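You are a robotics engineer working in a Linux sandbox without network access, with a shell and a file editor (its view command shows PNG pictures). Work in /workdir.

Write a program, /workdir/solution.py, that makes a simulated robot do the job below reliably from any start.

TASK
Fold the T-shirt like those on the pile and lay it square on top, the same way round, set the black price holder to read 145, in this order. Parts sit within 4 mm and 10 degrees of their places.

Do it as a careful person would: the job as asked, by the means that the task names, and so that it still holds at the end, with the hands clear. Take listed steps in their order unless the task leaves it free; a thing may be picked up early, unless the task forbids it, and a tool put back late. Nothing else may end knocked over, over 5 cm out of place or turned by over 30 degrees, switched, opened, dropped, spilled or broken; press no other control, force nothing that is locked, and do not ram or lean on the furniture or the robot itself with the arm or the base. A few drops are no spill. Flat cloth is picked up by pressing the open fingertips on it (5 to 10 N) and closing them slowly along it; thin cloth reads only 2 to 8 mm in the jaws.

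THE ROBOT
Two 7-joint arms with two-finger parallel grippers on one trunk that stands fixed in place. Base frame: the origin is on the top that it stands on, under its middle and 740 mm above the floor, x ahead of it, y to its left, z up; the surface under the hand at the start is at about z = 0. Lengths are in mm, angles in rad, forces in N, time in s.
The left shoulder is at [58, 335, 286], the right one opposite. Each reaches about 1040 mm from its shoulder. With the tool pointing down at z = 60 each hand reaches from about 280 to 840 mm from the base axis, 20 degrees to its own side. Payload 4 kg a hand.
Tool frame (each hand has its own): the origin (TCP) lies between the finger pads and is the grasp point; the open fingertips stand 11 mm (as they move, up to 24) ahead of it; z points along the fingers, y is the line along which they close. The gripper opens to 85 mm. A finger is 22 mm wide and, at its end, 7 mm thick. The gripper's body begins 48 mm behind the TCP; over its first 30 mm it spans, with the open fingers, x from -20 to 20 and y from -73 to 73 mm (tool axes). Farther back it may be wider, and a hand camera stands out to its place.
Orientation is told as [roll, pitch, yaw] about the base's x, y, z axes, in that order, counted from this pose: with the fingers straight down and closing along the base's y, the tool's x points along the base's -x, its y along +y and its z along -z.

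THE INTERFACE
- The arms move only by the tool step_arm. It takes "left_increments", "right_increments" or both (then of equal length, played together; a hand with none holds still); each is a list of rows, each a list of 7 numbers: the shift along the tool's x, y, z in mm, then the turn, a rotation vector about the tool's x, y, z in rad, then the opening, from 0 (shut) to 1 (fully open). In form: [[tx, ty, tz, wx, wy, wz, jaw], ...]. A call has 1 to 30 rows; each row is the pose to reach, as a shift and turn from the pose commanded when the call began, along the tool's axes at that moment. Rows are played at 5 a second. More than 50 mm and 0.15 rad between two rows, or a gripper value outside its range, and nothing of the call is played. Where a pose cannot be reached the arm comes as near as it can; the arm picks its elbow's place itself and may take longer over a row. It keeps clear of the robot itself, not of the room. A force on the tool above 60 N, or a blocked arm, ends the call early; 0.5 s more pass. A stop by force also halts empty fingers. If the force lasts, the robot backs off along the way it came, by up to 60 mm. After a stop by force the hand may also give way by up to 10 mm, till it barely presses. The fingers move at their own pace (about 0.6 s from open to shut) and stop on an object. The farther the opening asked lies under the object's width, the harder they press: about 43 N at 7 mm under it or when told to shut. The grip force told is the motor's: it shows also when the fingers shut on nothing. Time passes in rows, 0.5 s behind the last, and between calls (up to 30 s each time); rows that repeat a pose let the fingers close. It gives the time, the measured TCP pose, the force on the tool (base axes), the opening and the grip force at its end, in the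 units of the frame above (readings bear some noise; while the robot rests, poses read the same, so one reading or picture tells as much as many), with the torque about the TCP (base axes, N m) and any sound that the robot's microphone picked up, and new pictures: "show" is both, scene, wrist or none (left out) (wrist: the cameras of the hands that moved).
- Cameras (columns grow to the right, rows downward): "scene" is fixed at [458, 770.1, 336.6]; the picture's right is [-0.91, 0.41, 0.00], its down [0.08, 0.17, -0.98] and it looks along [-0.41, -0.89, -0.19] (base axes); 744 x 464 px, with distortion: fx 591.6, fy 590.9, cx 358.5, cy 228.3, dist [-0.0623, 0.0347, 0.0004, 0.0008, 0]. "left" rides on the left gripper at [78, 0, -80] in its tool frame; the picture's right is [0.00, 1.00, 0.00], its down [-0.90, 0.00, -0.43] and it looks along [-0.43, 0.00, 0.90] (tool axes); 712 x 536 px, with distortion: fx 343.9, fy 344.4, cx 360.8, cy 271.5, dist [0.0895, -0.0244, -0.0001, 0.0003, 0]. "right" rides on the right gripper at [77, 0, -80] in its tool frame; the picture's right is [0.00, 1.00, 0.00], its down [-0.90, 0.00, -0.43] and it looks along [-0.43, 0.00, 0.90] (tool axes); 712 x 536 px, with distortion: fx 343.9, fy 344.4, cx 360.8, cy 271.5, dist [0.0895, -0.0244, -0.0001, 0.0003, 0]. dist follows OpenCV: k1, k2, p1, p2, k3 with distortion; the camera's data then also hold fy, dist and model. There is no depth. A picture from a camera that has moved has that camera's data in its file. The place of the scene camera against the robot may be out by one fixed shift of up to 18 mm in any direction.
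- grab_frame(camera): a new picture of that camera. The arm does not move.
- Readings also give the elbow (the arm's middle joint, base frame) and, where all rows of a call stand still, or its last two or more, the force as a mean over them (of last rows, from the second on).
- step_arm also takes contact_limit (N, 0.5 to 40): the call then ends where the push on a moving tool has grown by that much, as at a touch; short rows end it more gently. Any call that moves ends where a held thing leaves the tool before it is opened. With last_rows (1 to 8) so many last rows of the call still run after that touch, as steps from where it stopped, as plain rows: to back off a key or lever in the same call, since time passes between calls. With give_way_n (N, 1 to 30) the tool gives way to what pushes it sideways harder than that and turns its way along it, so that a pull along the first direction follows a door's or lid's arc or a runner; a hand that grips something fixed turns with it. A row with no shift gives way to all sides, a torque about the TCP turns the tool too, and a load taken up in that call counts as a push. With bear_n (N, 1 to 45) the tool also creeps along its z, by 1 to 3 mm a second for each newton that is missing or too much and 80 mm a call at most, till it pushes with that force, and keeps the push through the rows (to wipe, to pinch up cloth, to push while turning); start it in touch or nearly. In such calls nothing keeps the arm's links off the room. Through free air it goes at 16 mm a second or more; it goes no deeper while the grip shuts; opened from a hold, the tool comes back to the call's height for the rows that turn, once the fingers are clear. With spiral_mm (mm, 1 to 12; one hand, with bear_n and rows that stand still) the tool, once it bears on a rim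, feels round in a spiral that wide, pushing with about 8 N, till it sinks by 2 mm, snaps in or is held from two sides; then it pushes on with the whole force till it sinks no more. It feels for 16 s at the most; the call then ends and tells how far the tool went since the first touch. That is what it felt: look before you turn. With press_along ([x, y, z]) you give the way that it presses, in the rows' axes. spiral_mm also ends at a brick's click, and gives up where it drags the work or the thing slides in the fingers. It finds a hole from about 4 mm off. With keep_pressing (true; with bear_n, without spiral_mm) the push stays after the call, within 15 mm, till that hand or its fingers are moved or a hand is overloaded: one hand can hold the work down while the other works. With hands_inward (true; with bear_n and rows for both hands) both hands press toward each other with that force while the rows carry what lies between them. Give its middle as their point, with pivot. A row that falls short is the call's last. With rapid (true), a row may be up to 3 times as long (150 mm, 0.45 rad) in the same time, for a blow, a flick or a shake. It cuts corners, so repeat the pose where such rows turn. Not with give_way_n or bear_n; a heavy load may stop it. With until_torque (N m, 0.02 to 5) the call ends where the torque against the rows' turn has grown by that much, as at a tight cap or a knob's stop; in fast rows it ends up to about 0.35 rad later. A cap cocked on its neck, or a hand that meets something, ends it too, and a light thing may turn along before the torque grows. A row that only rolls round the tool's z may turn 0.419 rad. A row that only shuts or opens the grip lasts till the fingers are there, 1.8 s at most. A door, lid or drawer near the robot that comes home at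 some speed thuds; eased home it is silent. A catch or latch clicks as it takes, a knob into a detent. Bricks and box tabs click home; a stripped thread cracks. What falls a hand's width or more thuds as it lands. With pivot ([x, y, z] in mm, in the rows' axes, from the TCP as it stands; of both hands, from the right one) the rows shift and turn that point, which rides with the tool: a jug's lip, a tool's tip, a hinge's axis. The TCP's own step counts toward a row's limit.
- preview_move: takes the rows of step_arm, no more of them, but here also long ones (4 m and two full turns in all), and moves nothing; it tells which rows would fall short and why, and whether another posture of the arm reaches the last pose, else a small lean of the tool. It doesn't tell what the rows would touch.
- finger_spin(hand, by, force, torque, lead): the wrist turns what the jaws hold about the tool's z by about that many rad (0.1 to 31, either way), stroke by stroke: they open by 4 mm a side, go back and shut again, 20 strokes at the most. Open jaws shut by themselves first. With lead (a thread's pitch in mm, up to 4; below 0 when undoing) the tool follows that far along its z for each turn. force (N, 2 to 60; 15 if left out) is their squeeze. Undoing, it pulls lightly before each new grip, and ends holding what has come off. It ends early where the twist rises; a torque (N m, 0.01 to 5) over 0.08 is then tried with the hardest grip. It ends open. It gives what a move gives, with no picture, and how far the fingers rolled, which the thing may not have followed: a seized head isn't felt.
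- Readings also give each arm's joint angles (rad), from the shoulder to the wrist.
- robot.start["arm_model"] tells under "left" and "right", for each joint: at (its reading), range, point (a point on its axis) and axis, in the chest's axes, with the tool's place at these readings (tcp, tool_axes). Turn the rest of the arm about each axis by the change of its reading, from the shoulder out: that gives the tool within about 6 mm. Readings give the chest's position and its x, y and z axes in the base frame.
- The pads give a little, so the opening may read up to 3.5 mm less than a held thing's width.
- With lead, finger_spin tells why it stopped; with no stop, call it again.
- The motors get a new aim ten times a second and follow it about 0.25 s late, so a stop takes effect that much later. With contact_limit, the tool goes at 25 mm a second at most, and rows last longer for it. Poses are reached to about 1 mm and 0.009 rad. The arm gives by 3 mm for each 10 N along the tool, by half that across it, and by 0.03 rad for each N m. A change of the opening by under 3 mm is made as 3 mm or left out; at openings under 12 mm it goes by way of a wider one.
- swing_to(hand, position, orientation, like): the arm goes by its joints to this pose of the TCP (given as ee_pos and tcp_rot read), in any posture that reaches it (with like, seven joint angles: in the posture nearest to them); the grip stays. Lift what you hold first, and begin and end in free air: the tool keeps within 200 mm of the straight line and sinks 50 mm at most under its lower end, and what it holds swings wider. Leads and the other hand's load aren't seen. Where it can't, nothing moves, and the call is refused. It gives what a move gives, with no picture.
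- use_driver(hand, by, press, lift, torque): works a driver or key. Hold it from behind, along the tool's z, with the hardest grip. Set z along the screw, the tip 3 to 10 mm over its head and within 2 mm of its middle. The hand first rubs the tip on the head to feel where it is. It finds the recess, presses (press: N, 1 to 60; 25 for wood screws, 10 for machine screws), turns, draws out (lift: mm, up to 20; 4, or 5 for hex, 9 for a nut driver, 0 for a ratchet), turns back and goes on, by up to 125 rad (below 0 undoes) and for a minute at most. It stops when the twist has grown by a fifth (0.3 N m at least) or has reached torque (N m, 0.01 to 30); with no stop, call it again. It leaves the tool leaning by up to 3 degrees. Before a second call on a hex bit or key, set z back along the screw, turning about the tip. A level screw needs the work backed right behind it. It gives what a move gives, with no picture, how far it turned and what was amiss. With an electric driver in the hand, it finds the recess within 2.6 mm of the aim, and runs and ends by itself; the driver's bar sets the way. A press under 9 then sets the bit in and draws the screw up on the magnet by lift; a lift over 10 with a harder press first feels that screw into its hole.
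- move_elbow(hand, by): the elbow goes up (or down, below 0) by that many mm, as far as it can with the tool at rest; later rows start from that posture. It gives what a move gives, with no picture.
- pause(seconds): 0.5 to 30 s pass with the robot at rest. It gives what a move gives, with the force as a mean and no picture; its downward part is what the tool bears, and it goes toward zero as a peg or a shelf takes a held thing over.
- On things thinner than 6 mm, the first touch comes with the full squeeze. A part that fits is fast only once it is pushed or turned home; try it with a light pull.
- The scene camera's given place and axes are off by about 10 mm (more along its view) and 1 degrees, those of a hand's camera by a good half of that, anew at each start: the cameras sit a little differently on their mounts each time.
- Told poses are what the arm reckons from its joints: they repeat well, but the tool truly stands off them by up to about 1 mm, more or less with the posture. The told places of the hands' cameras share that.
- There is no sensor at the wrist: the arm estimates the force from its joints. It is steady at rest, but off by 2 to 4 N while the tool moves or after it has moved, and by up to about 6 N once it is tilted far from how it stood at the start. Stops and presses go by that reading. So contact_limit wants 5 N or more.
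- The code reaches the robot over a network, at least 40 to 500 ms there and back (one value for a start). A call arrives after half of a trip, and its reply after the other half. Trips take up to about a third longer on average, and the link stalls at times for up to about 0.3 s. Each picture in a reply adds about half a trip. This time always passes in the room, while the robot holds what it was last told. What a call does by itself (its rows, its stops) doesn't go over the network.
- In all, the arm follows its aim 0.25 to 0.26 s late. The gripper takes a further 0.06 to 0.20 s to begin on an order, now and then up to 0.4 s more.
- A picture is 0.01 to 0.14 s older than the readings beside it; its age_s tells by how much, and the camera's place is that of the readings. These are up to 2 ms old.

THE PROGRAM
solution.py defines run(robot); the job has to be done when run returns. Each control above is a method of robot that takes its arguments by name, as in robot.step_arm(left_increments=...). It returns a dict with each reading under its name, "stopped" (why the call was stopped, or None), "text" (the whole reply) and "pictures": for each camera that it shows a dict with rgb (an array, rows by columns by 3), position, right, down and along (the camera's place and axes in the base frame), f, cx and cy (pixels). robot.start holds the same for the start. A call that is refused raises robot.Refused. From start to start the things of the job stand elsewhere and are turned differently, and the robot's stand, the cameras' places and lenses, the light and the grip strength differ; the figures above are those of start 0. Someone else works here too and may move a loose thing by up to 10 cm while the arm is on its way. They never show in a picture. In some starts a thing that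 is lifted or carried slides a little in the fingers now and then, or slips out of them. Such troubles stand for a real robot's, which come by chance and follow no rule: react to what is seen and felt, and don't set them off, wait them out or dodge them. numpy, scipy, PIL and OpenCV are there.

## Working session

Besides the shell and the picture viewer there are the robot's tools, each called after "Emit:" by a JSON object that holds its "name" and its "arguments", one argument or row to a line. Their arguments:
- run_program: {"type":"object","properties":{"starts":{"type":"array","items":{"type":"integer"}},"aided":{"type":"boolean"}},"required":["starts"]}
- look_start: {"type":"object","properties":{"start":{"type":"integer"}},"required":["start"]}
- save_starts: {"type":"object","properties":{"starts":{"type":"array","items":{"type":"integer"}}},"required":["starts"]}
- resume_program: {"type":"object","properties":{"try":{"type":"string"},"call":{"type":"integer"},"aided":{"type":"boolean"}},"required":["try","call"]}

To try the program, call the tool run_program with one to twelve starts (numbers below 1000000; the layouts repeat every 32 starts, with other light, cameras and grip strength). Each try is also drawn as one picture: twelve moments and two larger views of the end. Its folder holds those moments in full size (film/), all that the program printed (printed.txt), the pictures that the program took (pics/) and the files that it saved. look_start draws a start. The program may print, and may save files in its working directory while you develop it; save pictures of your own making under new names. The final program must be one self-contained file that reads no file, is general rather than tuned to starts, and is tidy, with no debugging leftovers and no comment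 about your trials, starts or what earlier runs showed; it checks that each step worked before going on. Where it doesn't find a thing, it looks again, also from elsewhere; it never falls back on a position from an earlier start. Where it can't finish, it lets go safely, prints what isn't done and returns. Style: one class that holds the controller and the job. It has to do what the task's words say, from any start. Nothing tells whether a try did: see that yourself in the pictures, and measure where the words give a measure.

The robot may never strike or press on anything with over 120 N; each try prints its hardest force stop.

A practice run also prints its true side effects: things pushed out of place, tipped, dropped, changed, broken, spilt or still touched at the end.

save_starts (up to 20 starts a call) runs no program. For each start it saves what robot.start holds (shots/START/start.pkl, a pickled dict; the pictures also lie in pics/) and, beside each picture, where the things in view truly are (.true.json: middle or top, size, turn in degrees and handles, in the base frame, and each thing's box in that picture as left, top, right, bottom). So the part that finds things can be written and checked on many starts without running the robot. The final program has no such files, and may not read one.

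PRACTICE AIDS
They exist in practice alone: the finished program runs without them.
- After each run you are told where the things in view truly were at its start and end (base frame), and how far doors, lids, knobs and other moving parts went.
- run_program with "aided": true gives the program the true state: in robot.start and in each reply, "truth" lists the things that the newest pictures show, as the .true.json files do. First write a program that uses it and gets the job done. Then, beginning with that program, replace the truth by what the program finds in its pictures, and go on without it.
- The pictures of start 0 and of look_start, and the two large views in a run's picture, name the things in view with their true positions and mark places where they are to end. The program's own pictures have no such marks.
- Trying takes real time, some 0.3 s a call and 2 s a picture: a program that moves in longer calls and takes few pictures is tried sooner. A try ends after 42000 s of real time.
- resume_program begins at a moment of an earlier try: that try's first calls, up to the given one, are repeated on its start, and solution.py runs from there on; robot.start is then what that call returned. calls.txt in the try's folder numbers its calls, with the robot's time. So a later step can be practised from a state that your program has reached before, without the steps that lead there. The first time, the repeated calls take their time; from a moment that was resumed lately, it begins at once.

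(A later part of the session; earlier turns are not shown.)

```bash
cd /workdir && sed -n 1130,1496p dev/job.py; cat dev/rig.py dev/exp_whole.py pl.sh
```

```text
            table = (abs(GRID - [320, 0]) < [220, 700]).all(-1) & (view[..., 0] > 0.9 * view[..., 2])
            if table.any():
                maps.append(np.log(view + 8) - np.median(np.log(view[table] + 8), 0))
        red, green, blue = np.moveaxis(median_of(maps, [0, 0, 9]), -1, 0)
        return blue - red, green

    def find_holder(self, shots, where=True):
        """The rough place of the holder: a colourless bar on the warm colours of the table and boards."""
        bluer = self.tints(shots, 14.0)[0]
        grey, wood = (np.clip(1 - abs(bluer - tint) / 0.4, 0, 1) for tint in (0.45, 0))
        score, angle = self.rectangles(grey * self.off_robot(), wood, 78, 25)
        best = np.unravel_index((score * where).argmax(), score.shape)
        return np.r_[GRID[best], 31, angle[best], 0, 0]

    def on_holder(self, points):
        return (abs(local(points, self.holder[[0, 1, 3]])) < [85, 26]).all(-1)

    def find_board(self, shots):
        """The place of the dark wooden board near the holder that the tiles stand on."""
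        bluer, lighter = self.tints(shots, 5.0)
        wood = abs(bluer) < 0.25
        dark = np.clip((blurred(lighter * wood, 60) / (blurred(wood, 60) + 1e-3) - lighter) / 0.15 - 0.5, 0, 1)
        score, angle = self.rectangles(np.where(wood, dark, 0.5), np.where(wood, 1 - dark, 0.5), 85, 100)
        best = np.unravel_index((score - np.maximum(np.linalg.norm(GRID - self.holder[:2], axis=-1), 130) / 500).argmax(), score.shape)
        fits = [self.fit_edges(shots, ring(85, 100, -2), np.r_[GRID[best], BOARD_TOP, angle[best] + turn, 0, 0], [18, 18, 0.5, 0.12, 0.001, 0.001])
                for turn in np.arange(4) * np.pi / 4]
        return max(fits, key=lambda fit: fit[1])[0]

    def find_tiles(self, shots, near):
        """Places of standing tiles, both upright and leaning: outlines at the height of their tops that all pictures show alike."""
        steps, angles, top = np.arange(-140, 140, 1.0), np.arange(0, np.pi, 0.13), near[2] + TILE_HEIGHT
        grid = np.stack(np.meshgrid(near[0] + steps, near[1] + steps, indexing="ij"), -1)
        slopes = np.array([np.gradient(blurred(np.log(self.sample(shot, raised(grid, top)) + 12), 0.8), axis=(0, 1)) for shot in shots])
        seen, scores = np.isfinite(slopes).all((1, 4)).sum(0), []
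        for angle in angles:
            total = 0
            for way, hx, hy, y, weight in ((angle + np.pi / 2, 0.5, 15, 3, 1.0), (angle, 0.5, 2, 18, 0.5)):
                step = np.nan_to_num(np.linalg.norm(np.tensordot(heading(way), slopes, (0, 1)), axis=-1))
                step = ((step / (step + 0.08)).sum(0) / (seen + 1)).astype(np.float32)
                total += weight * np.minimum(*(cv2.filter2D(step, -1, self.bar(way + np.pi / 2, hy, hx, 1.0, side)) for side in (y, -y)))
            scores.append(total)
        score, angle = np.max(scores, 0), angles[np.argmax(scores, 0)]
        places = []
        for _ in range(len(PRICE) + 3):
            best = np.unravel_index(score.argmax(), score.shape)
            upright = self.fit_edges(shots, TILE, np.r_[grid[best], top, angle[best], 0, 0], [2, 2, 0.5, 0.05, 0.001, 0.001])[0]
            places += [upright, self.fit_edges(shots, TILE, upright, [1, 1, 0.5, 0.02, 0.001, 0.15])[0]]
            score[np.linalg.norm(grid - grid[best], axis=-1) < 25] = -9
        return places

    def find_fallen(self, shots):
        """Rough places of lying tiles, the likeliest first: patches of their size that are unlike wood in colour."""
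        unlike = np.clip(abs(self.tints(shots, 12.0)[0]) / 0.2 - 0.5, 0, 1)
        score, angle = self.rectangles(unlike * self.off_robot(), 1 - unlike, 29, 18, 6)
        off = np.minimum(np.linalg.norm(GRID - (self.holder[:2] + self.board[:2]) / 2, axis=-1) - 170, np.linalg.norm(GRID - self.spot[:2], axis=-1) - 60)
        score -= np.maximum(off, 0) / 300 + 9 * self.on_holder(GRID)
        places = []
        for _ in range(3):
            best = np.unravel_index(score.argmax(), score.shape)
            places.append(np.r_[GRID[best], 12, angle[best], 0, 0])
            score[np.linalg.norm(GRID - GRID[best], axis=-1) < 35] = -9
        return places

    def faces(self, shots, place):
        """The front of a tile in each picture that shows it well: 1 on the tile's colour, less on ink."""
        x, z = np.meshgrid(np.arange(-15, 15, 0.5), np.arange(-3, -40, -0.5))
        turn, faces = frames(place), []
        for shot in shots:
            grey = self.sample(shot, place[:3] + np.stack([x, 0 * x - 3, z], -1) @ turn.T).sum(-1) + 10
            if unit(shot["position"] - place[:3]) @ turn[:, 1] < -0.3 and np.isfinite(grey).all():
                faces.append(np.minimum(grey / np.percentile(grey, 70), 1).astype(np.float32))
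        return faces

    @staticmethod
    def likeness(face, digit):
        """How well (up to 1) a tile's front shows this digit, upright."""
        if face.std() < 0.06:
            return 0.0
        ink = cv2.polylines(np.zeros((252, 192), np.uint8), [4 * (np.array(STROKES[digit], np.int32) - [6, 0])], False, 255, 40)
        ink = cv2.resize(ink, (48, 63), interpolation=cv2.INTER_AREA).astype(np.float32)
        return cv2.matchTemplate(np.pad(1 - face, ((5, 0), (0, 0))), ink, cv2.TM_CCOEFF_NORMED).max()

    def read(self, shots, place):
        """How surely the pictures show a digit of the price on a tile at this place, and which."""
        faces = self.faces(shots, place)
        return max((sum(self.likeness(face, digit) for face in faces) / max(len(faces), 1.1), digit) for digit in PRICE)

    def hand_for(self, point):
        return min(HANDS, key=lambda h: abs(np.linalg.norm(point[:2] - self.shoulder[h][:2]) - 430))

    def views(self, target, yaws, distance, lean=0.0):
        """Pictures of a point from several sides, by the hand that holds a tile or else suits it best."""
        hand = max(HANDS, key=lambda h: (self.holds([h]), h == self.hand_for(target)))
        self.stand_by(OTHER[hand])
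        ahead = bearing(target - self.shoulder[hand])
        yaws = sorted(wrap(np.array(yaws) - ahead) + ahead, key=lambda yaw: yaw * np.sign(ahead - self.pose(hand)[3] + 1e-6))
        return [shot for yaw in yaws for shot in self.view(hand, target, yaw, distance, lean)]

    def stand_by(self, hand):
        if np.linalg.norm(self.pose(hand)[:3] - self.rest(hand)[:3]) > 20:
            self.travel({hand: self.rest(hand)})

    def rest(self, hand):
        return np.r_[self.shoulder[hand][:2] + [330, SIDE[hand] * 150], 330, 0, 0, 0]

    def fronts(self, place):
        """Slanting pictures of the fronts of tiles that stand round this place and are turned like it."""
        front = -frames(place)[:, 1]
        return self.views(place[:3] + 85 * front - 25 * UP, bearing(front) + np.array([-1.0, 0, 1.0]), 200, -0.2)

    def locate_holder(self):
        """Finds the holder from close by: where it last stood, else near there, else anywhere on the table."""
        for reach in (0, 150, 2000):
            near = np.linalg.norm(GRID - self.holder[:2], axis=-1) < max(reach, 150)
            rough = self.find_holder(self.survey(30), near) if reach else self.holder
            shots = self.views(rough[:3], rough[3] + ALL_ROUND, 190)
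            starts = (rough, self.find_holder(shots, near)) if shots else ()
            place, fit = max((self.fit_edges(shots, HOLDER, start, [3, 3, 2, 0.04, 0.03, 0.05]) for start in starts), key=lambda f: f[1], default=(rough, 0))
            note("holder", (place, fit))
            if fit > 0.36:
                self.holder = self.facing(place, self.holder[3])
                return True
        return False

    @staticmethod
    def facing(place, yaw):
        """The place of a thing that is alike from both sides, turned as near to yaw as it can be."""
        turns = np.round((yaw - place[3]) / np.pi)
        return np.r_[place[:3], place[3] + turns * np.pi, place[4:] * (-1) ** turns]

    def locate_tiles(self, digits, near):
        """The places of these digits' tiles, as far as they stand upright near a place."""
        shots = self.views(near[:3] + 30 * UP, near[3] + ALL_ROUND, 270, -0.15)
        places = self.find_tiles(shots, near) if shots else []
        places = [place for place in places if not self.on_holder(place)]
        places = [self.facing(place, places[0][3] + turn) for turn in (0, np.pi) for place in places]
        found = {}
        for first in sorted(places[::len(places) // 2 or 1], key=lambda place: -self.read(shots, place)[0]):
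            if not set(digits) <= set(found):
                shots += self.fronts(first)
                readings = sorted(((*self.read(shots, place), place) for place in places), key=lambda reading: reading[0])
                note("read", [(round(r[0], 2), r[1], r[2][:2].round().tolist()) for r in readings[::-1][:5]])
                found = {digit: place for sure, digit, place in readings if sure > 0.75 and digit in digits}
        return found

    def locate_fallen(self, shots):
        """The place of a lying tile, seen from close by, or None."""
        for rough in self.find_fallen(shots):
            close = self.views(rough[:3], rough[3] + ALL_ROUND, 190)
            fits = [self.fit_edges(close, ring(29, 18, 0), rough + [0, 0, 20 * abs(pitch), 0, pitch, 0], [4, 4, 4, 0.1, 0.15, 0.15])
                    for pitch in (0, -0.3, 0.3, -0.7, 0.7) if close]
            place, fit = max(fits, key=lambda f: f[1], default=(rough, 0))
            note("fallen", (rough, place, fit), close)
            if fit > 0.57 and not self.on_holder(place):
                return place
        return None

    def seat(self, digit, lean=0.0):
        """The place of a digit's tile when it is in the holder."""
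        top = [PITCH * (PRICE.index(digit) - 1), -50 * lean, TILE_HEIGHT - SLOT_DEPTH]
        return np.r_[self.holder[:3] + frames(self.holder) @ top, self.holder[3:] + [0, 0, lean]]

    @staticmethod
    def holding(place, yaw, lean, depth=TILE_GRIP):
        """The pose of a hand that holds a tile at a place so deep under its top, with this yaw and lean against it."""
        turn = frames(place)
        return as_pose(place[:3] - depth * turn[:, 2], turn @ axes([0, 0, 0, yaw, lean, 0]), place[3] + yaw)

    def choose_holds(self, tile, seat):
        """The hands, yaws and leans with which a tile is best taken from its place to its seat."""
        options = []
        for hand, yaw, lean in itertools.product(HANDS, np.pi * np.arange(-2, 3), np.arange(-0.6, 0.61, 0.15)):
            poses = np.array([self.holding(tile, yaw, lean), self.holding(seat, yaw, lean)])
            poses = np.r_[poses, poses + [0, 0, 70, 0, 0, 0]]
            roll = self.posture(hand, poses)[5]
            options.append((self.strain_of(hand, poses).max() + 20 * abs(lean) + abs(roll).max() + 50 * (hand != self.hand_for(tile)), hand, yaw, lean))
        note("holds", [np.round(o[:1] + o[2:], 2).tolist() for o in sorted(options)[:4]])
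        return [option[1:] for option in sorted(options)[:4]]

    def missing(self):
        """The digits that the holder doesn't show in their seats, however they lean in them."""
        shots = self.fronts(self.seat(PRICE[1]))
        readings = {digit: max(self.read(shots, self.seat(digit, lean)) for lean in np.linspace(-0.24, 0.24, 9)) for digit in PRICE}
        note("seated", readings)
        return [digit for digit, (sure, seen) in readings.items() if sure < 0.65 or seen != digit]

    @staticmethod
    def beside(pose, place, *offset):
        """The pose shifted along the axes of a thing at a place."""
        return pose + np.r_[frames(place) @ offset, 0, 0, 0]

    def take_tile(self, hand, pose, tile):
        """Grips a tile by its faces and draws it out of its stand, if it is there."""
        self.move({hand: self.beside(pose, tile, 0, 0, TILE_GRIP + 12)})
        if self.move({hand: pose}, speed=25, contact_limit=9):
            self.grip([hand], 0.0)
        if abs(self.gap(hand) - 6) > 1:
            self.grip([hand], 0.3)
        self.move({hand: self.beside(pose, tile, 0, 0, 20)}, speed=50)
        self.move({hand: self.beside(pose, tile, 0, 0, 80)})
        return self.holds([hand])

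    def sound(self, hand, pose, seat, along=0.0, aside=0.0):
        """Lowers the held tile a little off its seat till it touches. Gives how high above the seat the hand has stopped."""
        now = self.pose(hand)
        height = (now - pose)[:3] @ frames(seat)[:, 2]
        clear = min(height + SLOT_DEPTH + 4, 3 * SLOT_DEPTH)
        self.move({hand: self.beside(now, seat, 0, 0, clear - height)}, {hand: self.beside(pose, seat, along, aside, clear)}, speed=60)
        self.move({hand: self.beside(pose, seat, along, aside, -7)}, speed=20, contact_limit=7)
        note("sound", (along, aside, (self.pose(hand) - pose)[:3] @ frames(seat)))
        return (self.pose(hand) - pose)[:3] @ frames(seat)[:, 2]

    def put_tile(self, hand, pose, seat):
        """Sets the held tile into a slot and lets go, or else keeps it.

        The tile may have slid in the fingers, so where the hand stops high it sounds the rim, then round the slot.
        """
        self.move({hand: self.beside(pose, seat, 0, 0, 80)})
        note("tile", hand)
        height = self.sound(hand, pose, seat) if self.holds([hand]) else -99
        seated = abs(height) < 5
        if 5 <= height < 40:
            rim = self.sound(hand, pose, seat, 0, 7)
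            seated = any(self.holds([hand]) and 10 < rim - self.sound(hand, pose, seat, *offset) < SLOT_DEPTH + 5 for offset in SOUNDINGS)
        if seated:
            self.grip([hand], self.gap(hand) / 85 + 0.1)
        self.move({hand: self.beside(self.pose(hand), seat, 0, 0, 70)}, speed=80)
        return seated

    def insert(self, tile, digit):
        """Takes a tile from its place to its seat; finds the holder anew where the seat isn't felt."""
        tile = np.r_[tile[:3], self.holder[3] + wrap(tile[3] - self.holder[3]), tile[4:]]
        for hand, yaw, lean in self.choose_holds(tile, self.seat(digit)):
            pose = self.holding(tile, yaw, lean)
            if self.travel({hand: np.r_[self.beside(pose, tile, 0, 0, 70), 0.3]}):
                break
        else:
            return False
        self.take_tile(hand, pose, tile)
        for _ in range(3):
            if self.holds([hand]) and self.put_tile(hand, self.holding(self.seat(digit), yaw, lean), self.seat(digit)):
                return True
            if not self.holds([hand]) or not self.locate_holder():
                break
        if self.holds([hand]):
            self.put_tile(hand, pose, tile)
        return False

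    def shift_tile(self, hand, start, end, width, play):
        """Takes a tile by two edges that far apart with the hand at one pose, and sets it down with the hand at another.

        Either pose is given up where the hand touches on the way down.
        """
        lift, opening = np.r_[UP, 0, 0, 0], (width + play) / 85
        self.travel({hand: np.r_[start + 90 * lift, opening]})
        self.move({hand: start + 30 * lift})
        if not self.move({hand: start}, speed=20, contact_limit=5):
            self.move({hand: self.pose(hand) + 2 * lift})
        self.grip([hand], (width - 10) / 85)
        note("edge", (self.pose(hand) - start, self.gap(hand)))
        if abs(self.gap(hand) - width) < 1:
            self.move({hand: start + 110 * lift}, speed=80)
            self.travel({hand: end + 110 * lift})
            self.move({hand: end + 30 * lift})
            self.move({hand: end}, speed=15, contact_limit=5)
            note("set", (self.pose(hand) - end, self.gap(hand)))
        held = abs(self.gap(hand) - width) < 1
        self.grip([hand], opening)
        self.move({hand: self.pose(hand) + 80 * lift}, speed=80)
        return held

    def easiest(self, hand, tracks):
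        """Of lists of poses, the one that strains and rolls the arm least."""
        return min(np.array(tracks), key=lambda poses: self.strain_of(hand, poses).max() + abs(self.posture(hand, poses)[5]).max())

    def fetch(self, tile, goal):
        """Lays a fallen tile down at another place. Tries one grip after another, as things beside it may stop a finger."""
        hand, halves = self.hand_for(tile), np.pi * np.arange(-2, 3)
        self.stand_by(OTHER[hand])
        for along, turn, width in ((0, 0, 36), (0, np.pi / 2, 58), (24, 0, 36), (-24, 0, 36)):
            tracks = [[self.beside(self.holding(tile, a + turn, 0, 12), tile, along, 0, 0),
                       self.beside(self.holding(goal, b + turn, 0, 3), goal, along * np.cos(a - b), 0, 0)] for a in halves for b in halves]
            if self.shift_tile(hand, *self.easiest(hand, tracks), width, 8):
                return True
        return False

    def stand_up(self, tile, digits):
        """Takes a fallen tile to the empty lane and turns it end over end till it stands upright. Gives its place."""
        hand = self.hand_for(self.spot)
        ahead = bearing(self.spot - self.shoulder[hand])
        start, end = self.easiest(hand, [[np.r_[self.spot, ahead + off, lean, 0] for lean in (0.96, 0.96 - np.pi / 2)] for off in (1.9, -1.9)])
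        if not self.fetch(tile, np.r_[self.spot + 6 * UP, start[3], 0, 0]):
            return {}
        self.stand_by(OTHER[hand])
        for lying in (True, False, True, False):
            heights, offset = ((3.5, TILE_HEIGHT / 2 - 10), [9, 0, 4]) if lying else ((TILE_HEIGHT / 2, 0), [-8, 0, 4])
            if not self.shift_tile(hand, *(pose + np.r_[z * UP + axes(pose) @ offset, 0, 0, 0] for pose, z in zip((start, end), heights)), 36, 36):
                break
            tiles = lying and self.locate_tiles(digits, np.r_[self.spot, ahead])
            if tiles:
                return tiles
        return {}

    def set_price(self):
        """Puts the tiles into the holder one by one, looking anew before each, till it reads the price."""
        self.boxes["pile"] = (*self.boxes["pile"][:5], PILE_TOP + 50)
        del self.boxes["board"], self.boxes["holder"]
        missing, failures = list(PRICE), 0
        while failures < 7 and self.locate_holder():
            tiles = missing and self.locate_tiles(missing, self.board)
            if not tiles:
                missing = self.missing()
                if not missing:
                    return True
                shots = self.survey(8 * failures)
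                self.board = self.find_board(shots)
                tiles = self.locate_tiles(missing, self.board)
                fallen = None if tiles else self.locate_fallen(shots)
                tiles = tiles if fallen is None else self.stand_up(fallen, missing)
            note("tiles", tiles)
            if tiles and len(missing) == len(PRICE):
                self.holder = self.facing(self.holder, next(iter(tiles.values()))[3])
            digit = min(tiles, key=lambda d: np.linalg.norm(tiles[d][:2] - self.holder[:2]), default=None)
            if digit and self.insert(tiles[digit], digit):
                missing.remove(digit)
            else:
                failures += 1
        return False

    # ------------------------------------------------------------------ the job

    def map_table(self, shots):
        """Notes the things to keep clear of, and chooses the lane in which the shirt is folded."""
        self.pile, fit = self.find_pile(shots)
        self.boxes["pile"] = (*self.pile, *(FOLDED + 10), PILE_TOP + 4)
        self.holder = self.find_holder(shots)
        self.board = self.find_board(shots)
        self.boxes["holder"] = (*self.holder[[0, 1, 3]], 78, 25, 35)
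        self.boxes["board"] = (*self.board[[0, 1, 3]], 75, 100, BOARD_TOP + TILE_HEIGHT + 2)
        mask = self.find_shirt(shots)[0]
        if fit < 0.75 or not mask.any():
            return False
        y = GRID[mask][:, 1].mean()
        self.ahead, self.edge = -np.sign(np.cos(self.pile[2])), self.find_edge(shots, y)
        if self.ahead > 0:
            self.hem_x = np.clip(self.edge - 410, 145, 200)
        else:
            # A pile faces the shop, so there may be a wall at the edge beyond its collars.
            self.hem_x, self.wall = min(self.edge - 50, 720), self.edge
        self.lane = self.choose_lane(y)
        self.spot = np.array([470, self.lane, 0.0])
        note("map", (self.pile, fit, self.edge, self.lane))
        return True

    def run(self):
        if not any(self.map_table(self.survey(shift)) for shift in (0, 50)):
            print("Not done: the shirt or its pile was not found, so nothing was folded and the price is not set.")
        elif not self.fold_shirt():
            print("Not done: the shirt does not lie folded on the pile, and the price is not set.")
        elif not self.set_price():
            print("Not done: the holder does not read", PRICE)
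        self.put_down()
        self.travel({h: np.r_[self.rest(h), 1.0] for h in HANDS})


def run(robot):
    Job(robot).run()
"""dev harness: logging, pickled pictures, resume support"""
import numpy as np, cv2, os, time, pickle, json, builtins, sys
import job
from job import *
np.set_printoptions(suppress=True,linewidth=200,precision=2)
def log(*a,**k):
    with open('log.txt','a') as f: builtins.print(*a,file=f)
job.print=log
def start_no():
    return int(os.getcwd().split('start')[-1].split('_')[0])
class Dev(Job):
    def __init__(s,robot):
        resumed='arm_model' not in robot.start
        if resumed:
            st=pickle.load(open('/workdir/shots/1/start.pkl','rb'))
            robot.start['arm_model']=st['arm_model']; robot.start.setdefault('chest position',st['chest position'])
        s.n=0; s.quiet=False; s.t0=time.time()
        Job.__init__(s,robot)
        if resumed: s.jaw={h:(0. if s.now[h+'_grasp_force']>5 else min(1,s.now[h+'_finger_gap']/85)) for h in HANDS}
    def call(s,name,**kw):
        t=time.time(); r=Job.call(s,name,**kw); s.n+=1
        if r.get('truth'): s.truth=r['truth']
        for cam,c in (r.get('pictures') or {}).items():
            pickle.dump((c,r.get('truth'),{k:v for k,v in s.now.items() if k not in('pictures','truth','text')}),open(f'm{s.n:03d}_{cam}.pkl','wb'))
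        if s.quiet: return r
        extra=[l for l in r['text'].split('\n') if not any(l.startswith(k) for k in('clock','left_','right_','chest','left joints','right joints'))]
        hs=[h for h in HANDS if h+'_increments' in kw or kw.get('hand')==h]
        log(f"[{s.n}] {name[:4]} t={r.get('clock')} T={time.time()-s.t0:.0f}",*(f"{h[0]}{s.pose(h)[:3].round().astype(int).tolist()}{s.pose(h)[3:].round(2).tolist()} F{np.round(s.now[h+'_contact_force']).astype(int).tolist()} g{s.now[h+'_finger_gap']}".replace(' ','') for h in hs),r['stopped'] or '',' | '.join(extra)[:300] if name!='grab_frame' else kw['camera'])
        return r
def ortho(c,z=4,x0=50,x1=650,y0=-600,y1=250,s=1.):
    XX,YY=np.meshgrid(np.arange(x0,x1,s),np.arange(y0,y1,s),indexing='ij')
    uv=Job.project(c,np.stack([XX,YY,XX*0+z],-1)).astype(np.float32)
    return cv2.remap(c['rgb'],uv[...,0],uv[...,1],cv2.INTER_LINEAR)
def boxes_from(truth):
    B={}
    for i,t in enumerate(truth):
        if 'size' in t and t['name'] in('price holder','number tile','folded t-shirt','number board'):
            B[t['name']+str(i)]=(*t['centre'][:2],np.radians(t['yaw']),t['size'][0]/2,t['size'][1]/2,t['foot_top_z'][1] if t['name']!='number board' else 6)
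    return B
def offline(s):
    from plotlay import things
    class R: pass
    r=R(); r.start=pickle.load(open(f'/workdir/shots/{s}/start.pkl','rb')); b=Job(r); b.boxes.update(boxes_from(things(s))); return b
def show(pl):
    return f'cost {pl[0]:.1f} worst {pl[1]:.1f} '+' ; '.join(h[0]+' '+' '.join(str(w[h][3:].round(2).tolist()).replace(' ','') for w in pl[2]) for h in pl[2][0])
def look(b,name):
    b.travel({'right':np.array([330,-330,400,-1.57,0,0.15,1]),'left':np.array([400,100,360,-.5,0,0,1])})
    c=b.picture('right'); cv2.imwrite(name+'.png',ortho(c)[...,::-1]); own(b); return c
def own(b):
    for t in b.truth:
        if t['name']=='blue t-shirt': log('own',np.array(t['own_corners']).astype(int).tolist(),'neck',t['neck'],'open',t['lies_open'],'top',t['top_z'],'corners',np.array(t['corners']).astype(int).tolist()); return t
def fold(p,q,hgt,lead=.4,z0=0,z1=14):
    p,q=np.array(p,float),np.array(q,float); d=unit(q-p)
    return [aim(p,z0+75),aim(p,z0,free=(.05,.6,.05)),aim(p+(q-p)*.15,hgt*.7+z0),aim((p+q)/2,hgt+z0),aim(p+(q-p)*.85,hgt*.7+z1/2,lean=-d*lead*.7),aim(q,z1,lean=-d*lead),aim(q+d*20,z1+80,lean=-d*lead)]
def lookpile(b,name,c=(383,67)):
    b.travel({'left':np.array([c[0],c[1]-60,400,-1.57,0,0.15,1]),'right':np.array([400,-400,360,0,0,0,1])})
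    c=b.picture('left'); cv2.imwrite(name+'.png',ortho(c,z=80,x0=150,x1=600,y0=-200,y1=330,s=.7)[...,::-1]); own(b); return c

def setup(b,S=None):
    if S is None: S=b.survey()
    pickle.dump((S,b.mount),open('survey.pkl','wb')); return b.map_table(S)
def resume_setup(b,run):
    S,b.mount=pickle.load(open(f'/workdir/runs/{run}_start{start_no()}/survey.pkl','rb')); return setup(b,S)
def snap(b,name,mv,grips=()):
    m,v=mv; im=np.nan_to_num(np.nanmean(v,0)).astype(np.uint8)[...,::-1].copy(); P=lambda p:(int((p[1]+820)/2),int((p[0]+80)/2))
    cv2.drawContours(im,cv2.findContours(m.astype(np.uint8),0,1)[0],-1,(255,255,255),1)
    for p,n in grips: cv2.line(im,P(p-17*n),P(p+17*n),(0,0,255),2)
    t=[t for t in getattr(b,'truth',[]) if t['name']=='blue t-shirt']
    for k,c in enumerate(t[0]['own_corners'] if t else []): cv2.circle(im,P(c),3,[(0,255,255),(0,160,255),(255,0,255),(255,160,255)][k],-1)
    cv2.putText(im,f'{start_no()} {name}',(130,62),0,.45,(255,255,255))
    b.snaps=getattr(b,'snaps',0)+1
    cv2.imwrite(f's{b.snaps:02d}.png',im[50:370,125:445]); pickle.dump((m,v.astype(np.float16)[:,40:400,100:480],t,name),open(f's{b.snaps:02d}.pkl','wb'))

import warnings; warnings.simplefilter('ignore')
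CUR={}
def _note(kind,a=None,c=None):
    b=CUR.get('b')
    if kind in('pick','carry'):
        if a[1]>8 or kind=='pick': log(kind,show(a)[:260])
    elif kind in('look','trail'): snap(b,kind,a,c or ())
    elif kind=='after':
        b.cycle=getattr(b,'cycle',0)+1; pickle.dump((a,b.pile,getattr(b,'truth',None)),open(f'after{b.cycle}.pkl','wb')); log('AFTER',b.n,int(time.time()-b.t0))
        if getattr(b,'truth',None): verdict(b)
    elif kind=='cycle': log('CYCLE',a,b.n,int(time.time()-b.t0))
    elif kind in('apex','hem','quarter','grips','shoulders'):
        log('DO',kind); f=f's{b.snaps:02d}.png'; im=cv2.imread(f); P=lambda p:(int((p[1]+820)/2)-125,int((p[0]+80)/2)-50)
        for p,n in c: cv2.line(im,P(p-17*n),P(p+17*n),(0,0,255),2)
        cv2.putText(im,kind,(100,12),0,.45,(255,255,0)); cv2.imwrite(f,im)
    elif kind in('strip','packet'):
        log(kind.upper(),a); f=f's{b.snaps:02d}.png'; im=cv2.imread(f); q=placed(ring(*a[1],0)[:,0,:2],c); cv2.polylines(im,[np.c_[(q[:,1]+820)/2-125,(q[:,0]+80)/2-50].astype(np.int32)],True,(0,255,0)); cv2.imwrite(f,im)
    elif kind=='tile':
        tcp,T=b.tool(a); L=[t for t in b.now.get('truth') or getattr(b,'truth',[]) if t['name']=='number tile']
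        if L: t=min(L,key=lambda t:np.linalg.norm(t['centre']-tcp)); log('INHAND',((t['centre']-tcp)@T).round(1),t['yaw'],t['tilt'],b.now[a+'_finger_gap'])
    elif kind=='fallen':
        T=[t for t in getattr(b,'truth',[]) if t['name']=='number tile']; b.fal=getattr(b,'fal',0)+1
        pickle.dump((a,c,T),open(f'fallen{b.fal}.pkl','wb')); t=min(T,key=lambda t:np.linalg.norm(t['centre'][:2]-a[1][:2]),default=None)
        log('FALLEN',a[0],a[1],round(a[2],2),t and (t['centre'],t['yaw'],t['tilt']))
    elif kind=='scene':
        if getattr(b,'film',0): b.call('grab_frame',camera='scene')
    elif kind=='hemfit':
        log('FIT',a)
        if b is not None and getattr(b,'snaps',0):
            f=f's{b.snaps:02d}.png'; im=cv2.imread(f); q=placed(SHIRT,c); cv2.polylines(im,[np.c_[(q[:,1]+820)/2-125,(q[:,0]+80)/2-50].astype(np.int32)],True,(0,255,0)); cv2.imwrite(f,im)
    else: log(kind.upper(),a)
job.note=_note
_init=Dev.__init__
def _i(s,robot): _init(s,robot); CUR['b']=s
Dev.__init__=_i

def verdict(b):
    t=[t for t in b.truth if t['name']=='blue t-shirt'][0]; P=max((t for t in b.truth if t['name']=='folded t-shirt'),key=lambda t:t['centre'][2])
    a=np.radians(P['yaw']+90); a=b.pile[2]+wrap(2*(a-b.pile[2]))/2; pl=np.r_[P['centre'][:2],a]
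    log('VERDICT corners',local(np.array(t['corners']),pl).round().tolist(),'own',local(np.array(t['own_corners']),pl).round().tolist(),'neck',local(np.array(t['neck']),pl).round().tolist(),t['neck'][2],'top',t['top_z'],'pile',P['centre'],P['yaw'])
def pilepics(b):
    b.grip(HANDS,1.0); b.stand_by('right'); out=[]
    for yaw,lean in((b.pile[2]+np.pi/2,0),(b.pile[2]+np.pi,-.6),(b.pile[2]-np.pi/2,-.6)):
        out+=b.view('left',np.r_[b.pile[:2],85],yaw,300,lean)
    verdict(b); return out
def run_no(): return int(os.getcwd().split('/')[-1][:3])
from rig import *
class Late(Exception): pass
class Run(Dev):
    def survey(s,shift=0.):
        S=Dev.survey(s,shift)
        if not os.path.exists('survey.pkl'): pickle.dump((S,s.mount),open('survey.pkl','wb'))
        return S
    def lay_out(s):
        if time.time()-s.t0>6000: raise Late
        r=Dev.lay_out(s); log('LAID',bool(r),s.n,int(time.time()-s.t0)); return r
    def set_price(s):
        r=Dev.set_price(s); log('PRICE',r,s.n,int(time.time()-s.t0)); return r
def run(robot):
    b=Run(robot)
    try: b.run()
    except Late: log('LATE')
#!/bin/bash
# pl.sh RUN START N: price lines of a log, short
grep -h "^DROPPED\|^FALLEN\|^EDGE\|^SET \|^PRICE\|^SEATED\|left the tool\|Not done\|^TILES\|force on the tool .* above\|60 N$4" /workdir/runs/$1_start$2/log.txt | sed 's/np.float32//g;s/np.float64//g;s/array//g;s/  */ /g;s/[][(),]//g' | sed -E 's/([0-9]\.[0-9]{2})[0-9]+/\1/g' | cut -c1-125 | sed -n "${3:-1,22}p"
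```

```bash
cd /workdir && awk '{ if (length($0)>140) n++ ; if (length($0)>130) m++; if (length($0)>120) k++} END {print n, m, k}' dev/job.py; cat dev/ed.py; python3 -c "import black" 2>&1; python3 -c "import yapf" 2>&1; python3 -c "import autopep8" 2>&1; python3 -c "import pyflakes" 2>&1; df -h /workdir | tail -1
```

```text
26 48 88
"""tiny editing helpers for job.py"""
P='/workdir/dev/job.py'; S=[open(P).read()]
def cut(a,b,new):
    s=S[0]; assert s.count(a)==1,(a,s.count(a)); i=s.index(a); j=s.index(b,i+1) if b else len(s); S[0]=s[:i]+new+s[j:]
def rep(a,b):
    assert S[0].count(a)==1,(a,S[0].count(a)); S[0]=S[0].replace(a,b)
def save(): compile(S[0],P,'exec'); open(P,'w').write(S[0])
Traceback (most recent call last):
  File "<string>", line 1, in <module>
    import black
ModuleNotFoundError: No module named 'black'
Traceback (most recent call last):
  File "<string>", line 1, in <module>
    import yapf
ModuleNotFoundError: No module named 'yapf'
Traceback (most recent call last):
  File "<string>", line 1, in <module>
    import autopep8
ModuleNotFoundError: No module named 'autopep8'
Traceback (most recent call last):
  File "<string>", line 1, in <module>
    import pyflakes
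ModuleNotFoundError: No module named 'pyflakes'
/dev/vda        252G   16G   66G  20% /
```

Emit:
{"name": "run_program", "arguments": {
  "starts": [258,259,262,289,292,297],
  "aided": true
}}

```text
start 258: the program ran to its end; ended at 1182 s after 582 calls; force stops 0; side effects: none; picture: runs/052_start258/film.png
truly, at the start (base frame, mm): blue t-shirt middle [296.0, -200.0, 35.0], its own corners (two of the hem, then the upper outer ends) [[252.0, -193.0, 1.0], [302.0, -173.0, 2.0], [411.0, -191.0, 1.0], [256.0, -258.0, 1.0]], the middle of its top edge [325.0, -201.0, 56.0], 18% lying open; price holder middle [296.0, -507.0, 18.0], turned -55.0 degrees; number tile middle [452.0, -518.0, 35.0], turned 91.0 degrees; number tile middle [393.0, -559.0, 35.0], turned 91.0 degrees; number tile middle [454.0, -598.0, 35.0], turned 91.0 degrees; number board middle [378.0, -559.0, 8.0], turned 91.0 degrees; folded t-shirt middle [289.0, 84.0, 58.0], turned 112.0 degrees; folded t-shirt middle [292.0, 85.0, 37.0], turned 112.0 degrees; folded t-shirt middle [283.0, 88.0, 16.0], turned 111.0 degrees; shirt board middle [287.0, 85.0, 3.0], turned 112.0 degrees
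truly, at the end (base frame, mm): blue t-shirt middle [296.0, -200.0, 35.0], its own corners (two of the hem, then the upper outer ends) [[252.0, -193.0, 1.0], [302.0, -173.0, 2.0], [411.0, -191.0, 1.0], [256.0, -258.0, 1.0]], the middle of its top edge [325.0, -201.0, 57.0], 18% lying open; price holder middle [297.0, -511.0, 18.0], turned -57.0 degrees; number tile middle [323.0, -550.0, 47.0], turned 123.0 degrees; number tile middle [295.0, -512.0, 46.0], turned 123.0 degrees; number tile middle [271.0, -470.0, 45.0], turned 123.0 degrees; number board middle [378.0, -566.0, 8.0], turned 89.0 degrees; brown duster middle [194.0, 347.0, 12.0], its own corners [[230.0, 286.0, 3.0], [239.0, 303.0, 5.0], [258.0, 306.0, 3.0], [242.0, 292.0, 20.0]], 30% lying open

start 259: the program ran to its end; ended at 1647 s after 783 calls; force stops 0; side effects: none; picture: runs/052_start259/film.png
truly, at the start (base frame, mm): blue t-shirt middle [204.0, -200.0, 35.0], its own corners (two of the hem, then the upper outer ends) [[248.0, -207.0, 1.0], [198.0, -227.0, 2.0], [88.0, -209.0, 1.0], [244.0, -142.0, 1.0]], the middle of its top edge [175.0, -199.0, 56.0], 18% lying open; price holder middle [239.0, 92.0, 17.0], turned 84.0 degrees; number tile middle [88.0, 109.0, 35.0], turned -83.0 degrees; number tile middle [143.0, 155.0, 35.0], turned -83.0 degrees; number tile middle [78.0, 188.0, 35.0], turned -83.0 degrees; orange round plug middle [629.0, 55.0, 12.0], turned -90.0 degrees; green narrow plug middle [627.0, 116.0, 12.0], turned -90.0 degrees; facecloth middle [346.0, 330.0, 24.0], its own corners [[325.0, 398.0, 18.0], [381.0, 343.0, 3.0], [414.0, 380.0, 9.0], [230.0, 263.0, 13.0]], 21% lying open; first lead board middle [606.0, 130.0, 3.0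], turned -90.0 degrees; blue narrow plug middle [627.0, 177.0, 12.0], turned -90.0 degrees
truly, at the end (base frame, mm): blue t-shirt middle [204.0, -200.0, 35.0], its own corners (two of the hem, then the upper outer ends) [[248.0, -207.0, 1.0], [198.0, -227.0, 2.0], [88.0, -209.0, 1.0], [244.0, -142.0, 1.0]], the middle of its top edge [175.0, -199.0, 56.0], 18% lying open; price holder middle [239.0, 91.0, 17.0], turned 84.0 degrees; number tile middle [245.0, 137.0, 47.0], turned -97.0 degrees; number tile middle [198.0, 163.0, 24.0], turned -49.0 degrees; number tile middle [233.0, 42.0, 44.0], turned -96.0 degrees; facecloth middle [346.0, 330.0, 24.0], its own corners [[325.0, 398.0, 18.0], [381.0, 343.0, 3.0], [414.0, 380.0, 9.0], [230.0, 263.0, 13.0]], 21% lying open; folded t-shirt middle [143.0, -536.0, 58.0], turned -112.0 degrees; yellow lead middle [567.0, -501.0, 9.0]; red lead middle [567.0, -562.0, 9.0]; folded t-shirt middle [140.0, -535.0, 37.0], turned -111.0 degrees; white lead middle [567.0, -622.0, 9.0]; yellow round plug middle [629.0, -518.0, 12.0], turned -90.0 degrees; second lead board middle [606.0, -565.0, 3.0], turned -90.0 degrees; folded t-shirt middle [144.0, -540.0, 16.0], turned -113.0 degrees; red narrow plug middle [627.0, -579.0, 12.0], turned -90.0 degrees; shirt board middle [144.0, -538.0, 3.0], turned -112.0 degrees

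start 262: the program ran to its end; ended at 609 s after 305 calls; force stops 0; side effects: none; picture: runs/052_start262/film.png
truly, at the start (base frame, mm): blue t-shirt middle [300.0, -197.0, 32.0], its own corners (two of the hem, then the upper outer ends) [[304.0, -276.0, 1.0], [295.0, -204.0, 1.0], [398.0, -148.0, 1.0], [223.0, -252.0, 1.0]], the middle of its top edge [322.0, -113.0, 5.0], 20% lying open; price holder middle [271.0, -472.0, 18.0], turned 170.0 degrees; number tile middle [406.0, -508.0, 35.0], turned 83.0 degrees; number tile middle [342.0, -541.0, 35.0], turned 83.0 degrees; number tile middle [397.0, -588.0, 35.0], turned 83.0 degrees; number board middle [327.0, -540.0, 8.0], turned 83.0 degrees; folded t-shirt middle [334.0, 129.0, 58.0], turned 63.0 degrees; folded t-shirt middle [337.0, 126.0, 37.0], turned 64.0 degrees; folded t-shirt middle [334.0, 130.0, 16.0], turned 62.0 degrees; shirt board middle [334.0, 130.0, 3.0], turned 63.0 degrees
truly, at the end (base frame, mm): blue t-shirt middle [299.0, -197.0, 32.0], its own corners (two of the hem, then the upper outer ends) [[304.0, -276.0, 1.0], [295.0, -204.0, 1.0], [398.0, -148.0, 1.0], [223.0, -252.0, 1.0]], the middle of its top edge [322.0, -113.0, 5.0], 20% lying open; price holder middle [271.0, -471.0, 18.0], turned 170.0 degrees; number tile middle [317.0, -479.0, 47.0], turned 170.0 degrees; number tile middle [271.0, -471.0, 46.0], turned 171.0 degrees; number tile middle [222.0, -463.0, 45.0], turned 171.0 degrees; number board middle [327.0, -540.0, 8.0], turned 83.0 degrees; brown duster middle [194.0, 347.0, 12.0], its own corners [[230.0, 287.0, 3.0], [239.0, 304.0, 5.0], [258.0, 306.0, 3.0], [242.0, 292.0, 20.0]], 30% lying open

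start 289: the program ran to its end; ended at 598 s after 305 calls; force stops 0; side effects: none; picture: runs/052_start289/film.png
truly, at the start (base frame, mm): blue t-shirt middle [322.0, -200.0, 35.0], its own corners (two of the hem, then the upper outer ends) [[366.0, -207.0, 1.0], [316.0, -227.0, 2.0], [206.0, -210.0, 1.0], [362.0, -142.0, 1.0]], the middle of its top edge [292.0, -199.0, 56.0], 18% lying open; price holder middle [264.0, -480.0, 19.0], turned -119.0 degrees; number tile middle [434.0, -516.0, 35.0], turned 76.0 degrees; number tile middle [366.0, -540.0, 35.0], turned 76.0 degrees; number tile middle [414.0, -594.0, 35.0], turned 76.0 degrees; number board middle [352.0, -536.0, 8.0], turned 76.0 degrees; folded t-shirt middle [328.0, 86.0, 58.0], turned 56.0 degrees; folded t-shirt middle [331.0, 84.0, 37.0], turned 57.0 degrees; folded t-shirt middle [329.0, 88.0, 16.0], turned 56.0 degrees; shirt board middle [328.0, 88.0, 3.0], turned 56.0 degrees
truly, at the end (base frame, mm): blue t-shirt middle [321.0, -200.0, 34.0], its own corners (two of the hem, then the upper outer ends) [[366.0, -207.0, 1.0], [316.0, -227.0, 2.0], [206.0, -210.0, 1.0], [362.0, -142.0, 1.0]], the middle of its top edge [289.0, -200.0, 54.0], 18% lying open; price holder middle [264.0, -479.0, 18.0], turned -119.0 degrees; number tile middle [235.0, -518.0, 44.0], turned 61.0 degrees; number tile middle [256.0, -477.0, 45.0], turned 61.0 degrees; number tile middle [280.0, -434.0, 47.0], turned 61.0 degrees; number board middle [352.0, -537.0, 8.0], turned 76.0 degrees; brown duster middle [194.0, 347.0, 12.0], its own corners [[230.0, 286.0, 3.0], [239.0, 303.0, 5.0], [258.0, 306.0, 3.0], [242.0, 292.0, 20.0]], 30% lying open

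start 292: the program ran to its end; ended at 1679 s after 787 calls; force stops 0; side effects: none; picture: runs/052_start292/film.png
truly, at the start (base frame, mm): blue t-shirt middle [322.0, -200.0, 35.0], its own corners (two of the hem, then the upper outer ends) [[366.0, -207.0, 1.0], [316.0, -227.0, 2.0], [206.0, -209.0, 1.0], [362.0, -142.0, 1.0]], the middle of its top edge [292.0, -199.0, 56.0], 18% lying open; price holder middle [266.0, -497.0, 17.0], turned 29.0 degrees; number tile middle [448.0, -511.0, 35.0], turned 96.0 degrees; number tile middle [392.0, -556.0, 35.0], turned 96.0 degrees; number tile middle [456.0, -590.0, 35.0], turned 96.0 degrees; folded t-shirt middle [297.0, 65.0, 58.0], turned 78.0 degrees; number board middle [377.0, -558.0, 8.0], turned 96.0 degrees; folded t-shirt middle [300.0, 64.0, 37.0], turned 78.0 degrees; folded t-shirt middle [294.0, 75.0, 16.0], turned 77.0 degrees; shirt board middle [296.0, 67.0, 3.0], turned 77.0 degrees
truly, at the end (base frame, mm): blue t-shirt middle [321.0, -199.0, 34.0], its own corners (two of the hem, then the upper outer ends) [[366.0, -207.0, 1.0], [316.0, -227.0, 2.0], [206.0, -210.0, 1.0], [362.0, -142.0, 1.0]], the middle of its top edge [286.0, -197.0, 50.0], 18% lying open; price holder middle [266.0, -496.0, 17.0], turned 29.0 degrees; number tile middle [222.0, -520.0, 42.0], turned 29.0 degrees; number tile middle [264.0, -496.0, 45.0], turned 29.0 degrees; number tile middle [474.0, -316.0, 18.0], turned 38.0 degrees; number board middle [382.0, -554.0, 8.0], turned 96.0 degrees; brown duster middle [194.0, 347.0, 12.0], its own corners [[230.0, 287.0, 3.0], [239.0, 304.0, 5.0], [258.0, 306.0, 3.0], [242.0, 292.0, 20.0]], 30% lying open

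start 297: the program ran to its end; ended at 1583 s after 815 calls; force stops 0; side effects: none; picture: runs/052_start297/film.png
truly, at the start (base frame, mm): blue t-shirt middle [300.0, -197.0, 32.0], its own corners (two of the hem, then the upper outer ends) [[304.0, -276.0, 1.0], [295.0, -204.0, 1.0], [398.0, -148.0, 1.0], [223.0, -252.0, 1.0]], the middle of its top edge [322.0, -113.0, 5.0], 20% lying open; price holder middle [283.0, -529.0, 17.0], turned -147.0 degrees; number tile middle [463.0, -514.0, 35.0], turned 87.0 degrees; number tile middle [401.0, -551.0, 35.0], turned 87.0 degrees; number tile middle [459.0, -594.0, 35.0], turned 87.0 degrees; folded t-shirt middle [383.0, 67.0, 58.0], turned 108.0 degrees; folded t-shirt middle [387.0, 67.0, 37.0], turned 109.0 degrees; number board middle [386.0, -550.0, 8.0], turned 87.0 degrees; folded t-shirt middle [377.0, 68.0, 16.0], turned 107.0 degrees; shirt board middle [382.0, 68.0, 3.0], turned 108.0 degrees
truly, at the end (base frame, mm): blue t-shirt middle [300.0, -197.0, 32.0], its own corners (two of the hem, then the upper outer ends) [[304.0, -276.0, 1.0], [295.0, -204.0, 1.0], [398.0, -148.0, 1.0], [223.0, -252.0, 1.0]], the middle of its top edge [322.0, -113.0, 5.0], 20% lying open; price holder middle [284.0, -528.0, 17.0], turned -147.0 degrees; number tile middle [243.0, -555.0, 43.0], turned 33.0 degrees; number tile middle [443.0, -297.0, 29.0], turned -177.0 degrees; number tile middle [323.0, -502.0, 47.0], turned 33.0 degrees; number board middle [388.0, -550.0, 8.0], turned 87.0 degrees; brown duster middle [194.0, 347.0, 12.0], its own corners [[230.0, 286.0, 3.0], [239.0, 303.0, 5.0], [258.0, 306.0, 3.0], [242.0, 292.0, 20.0]], 30% lying open
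```

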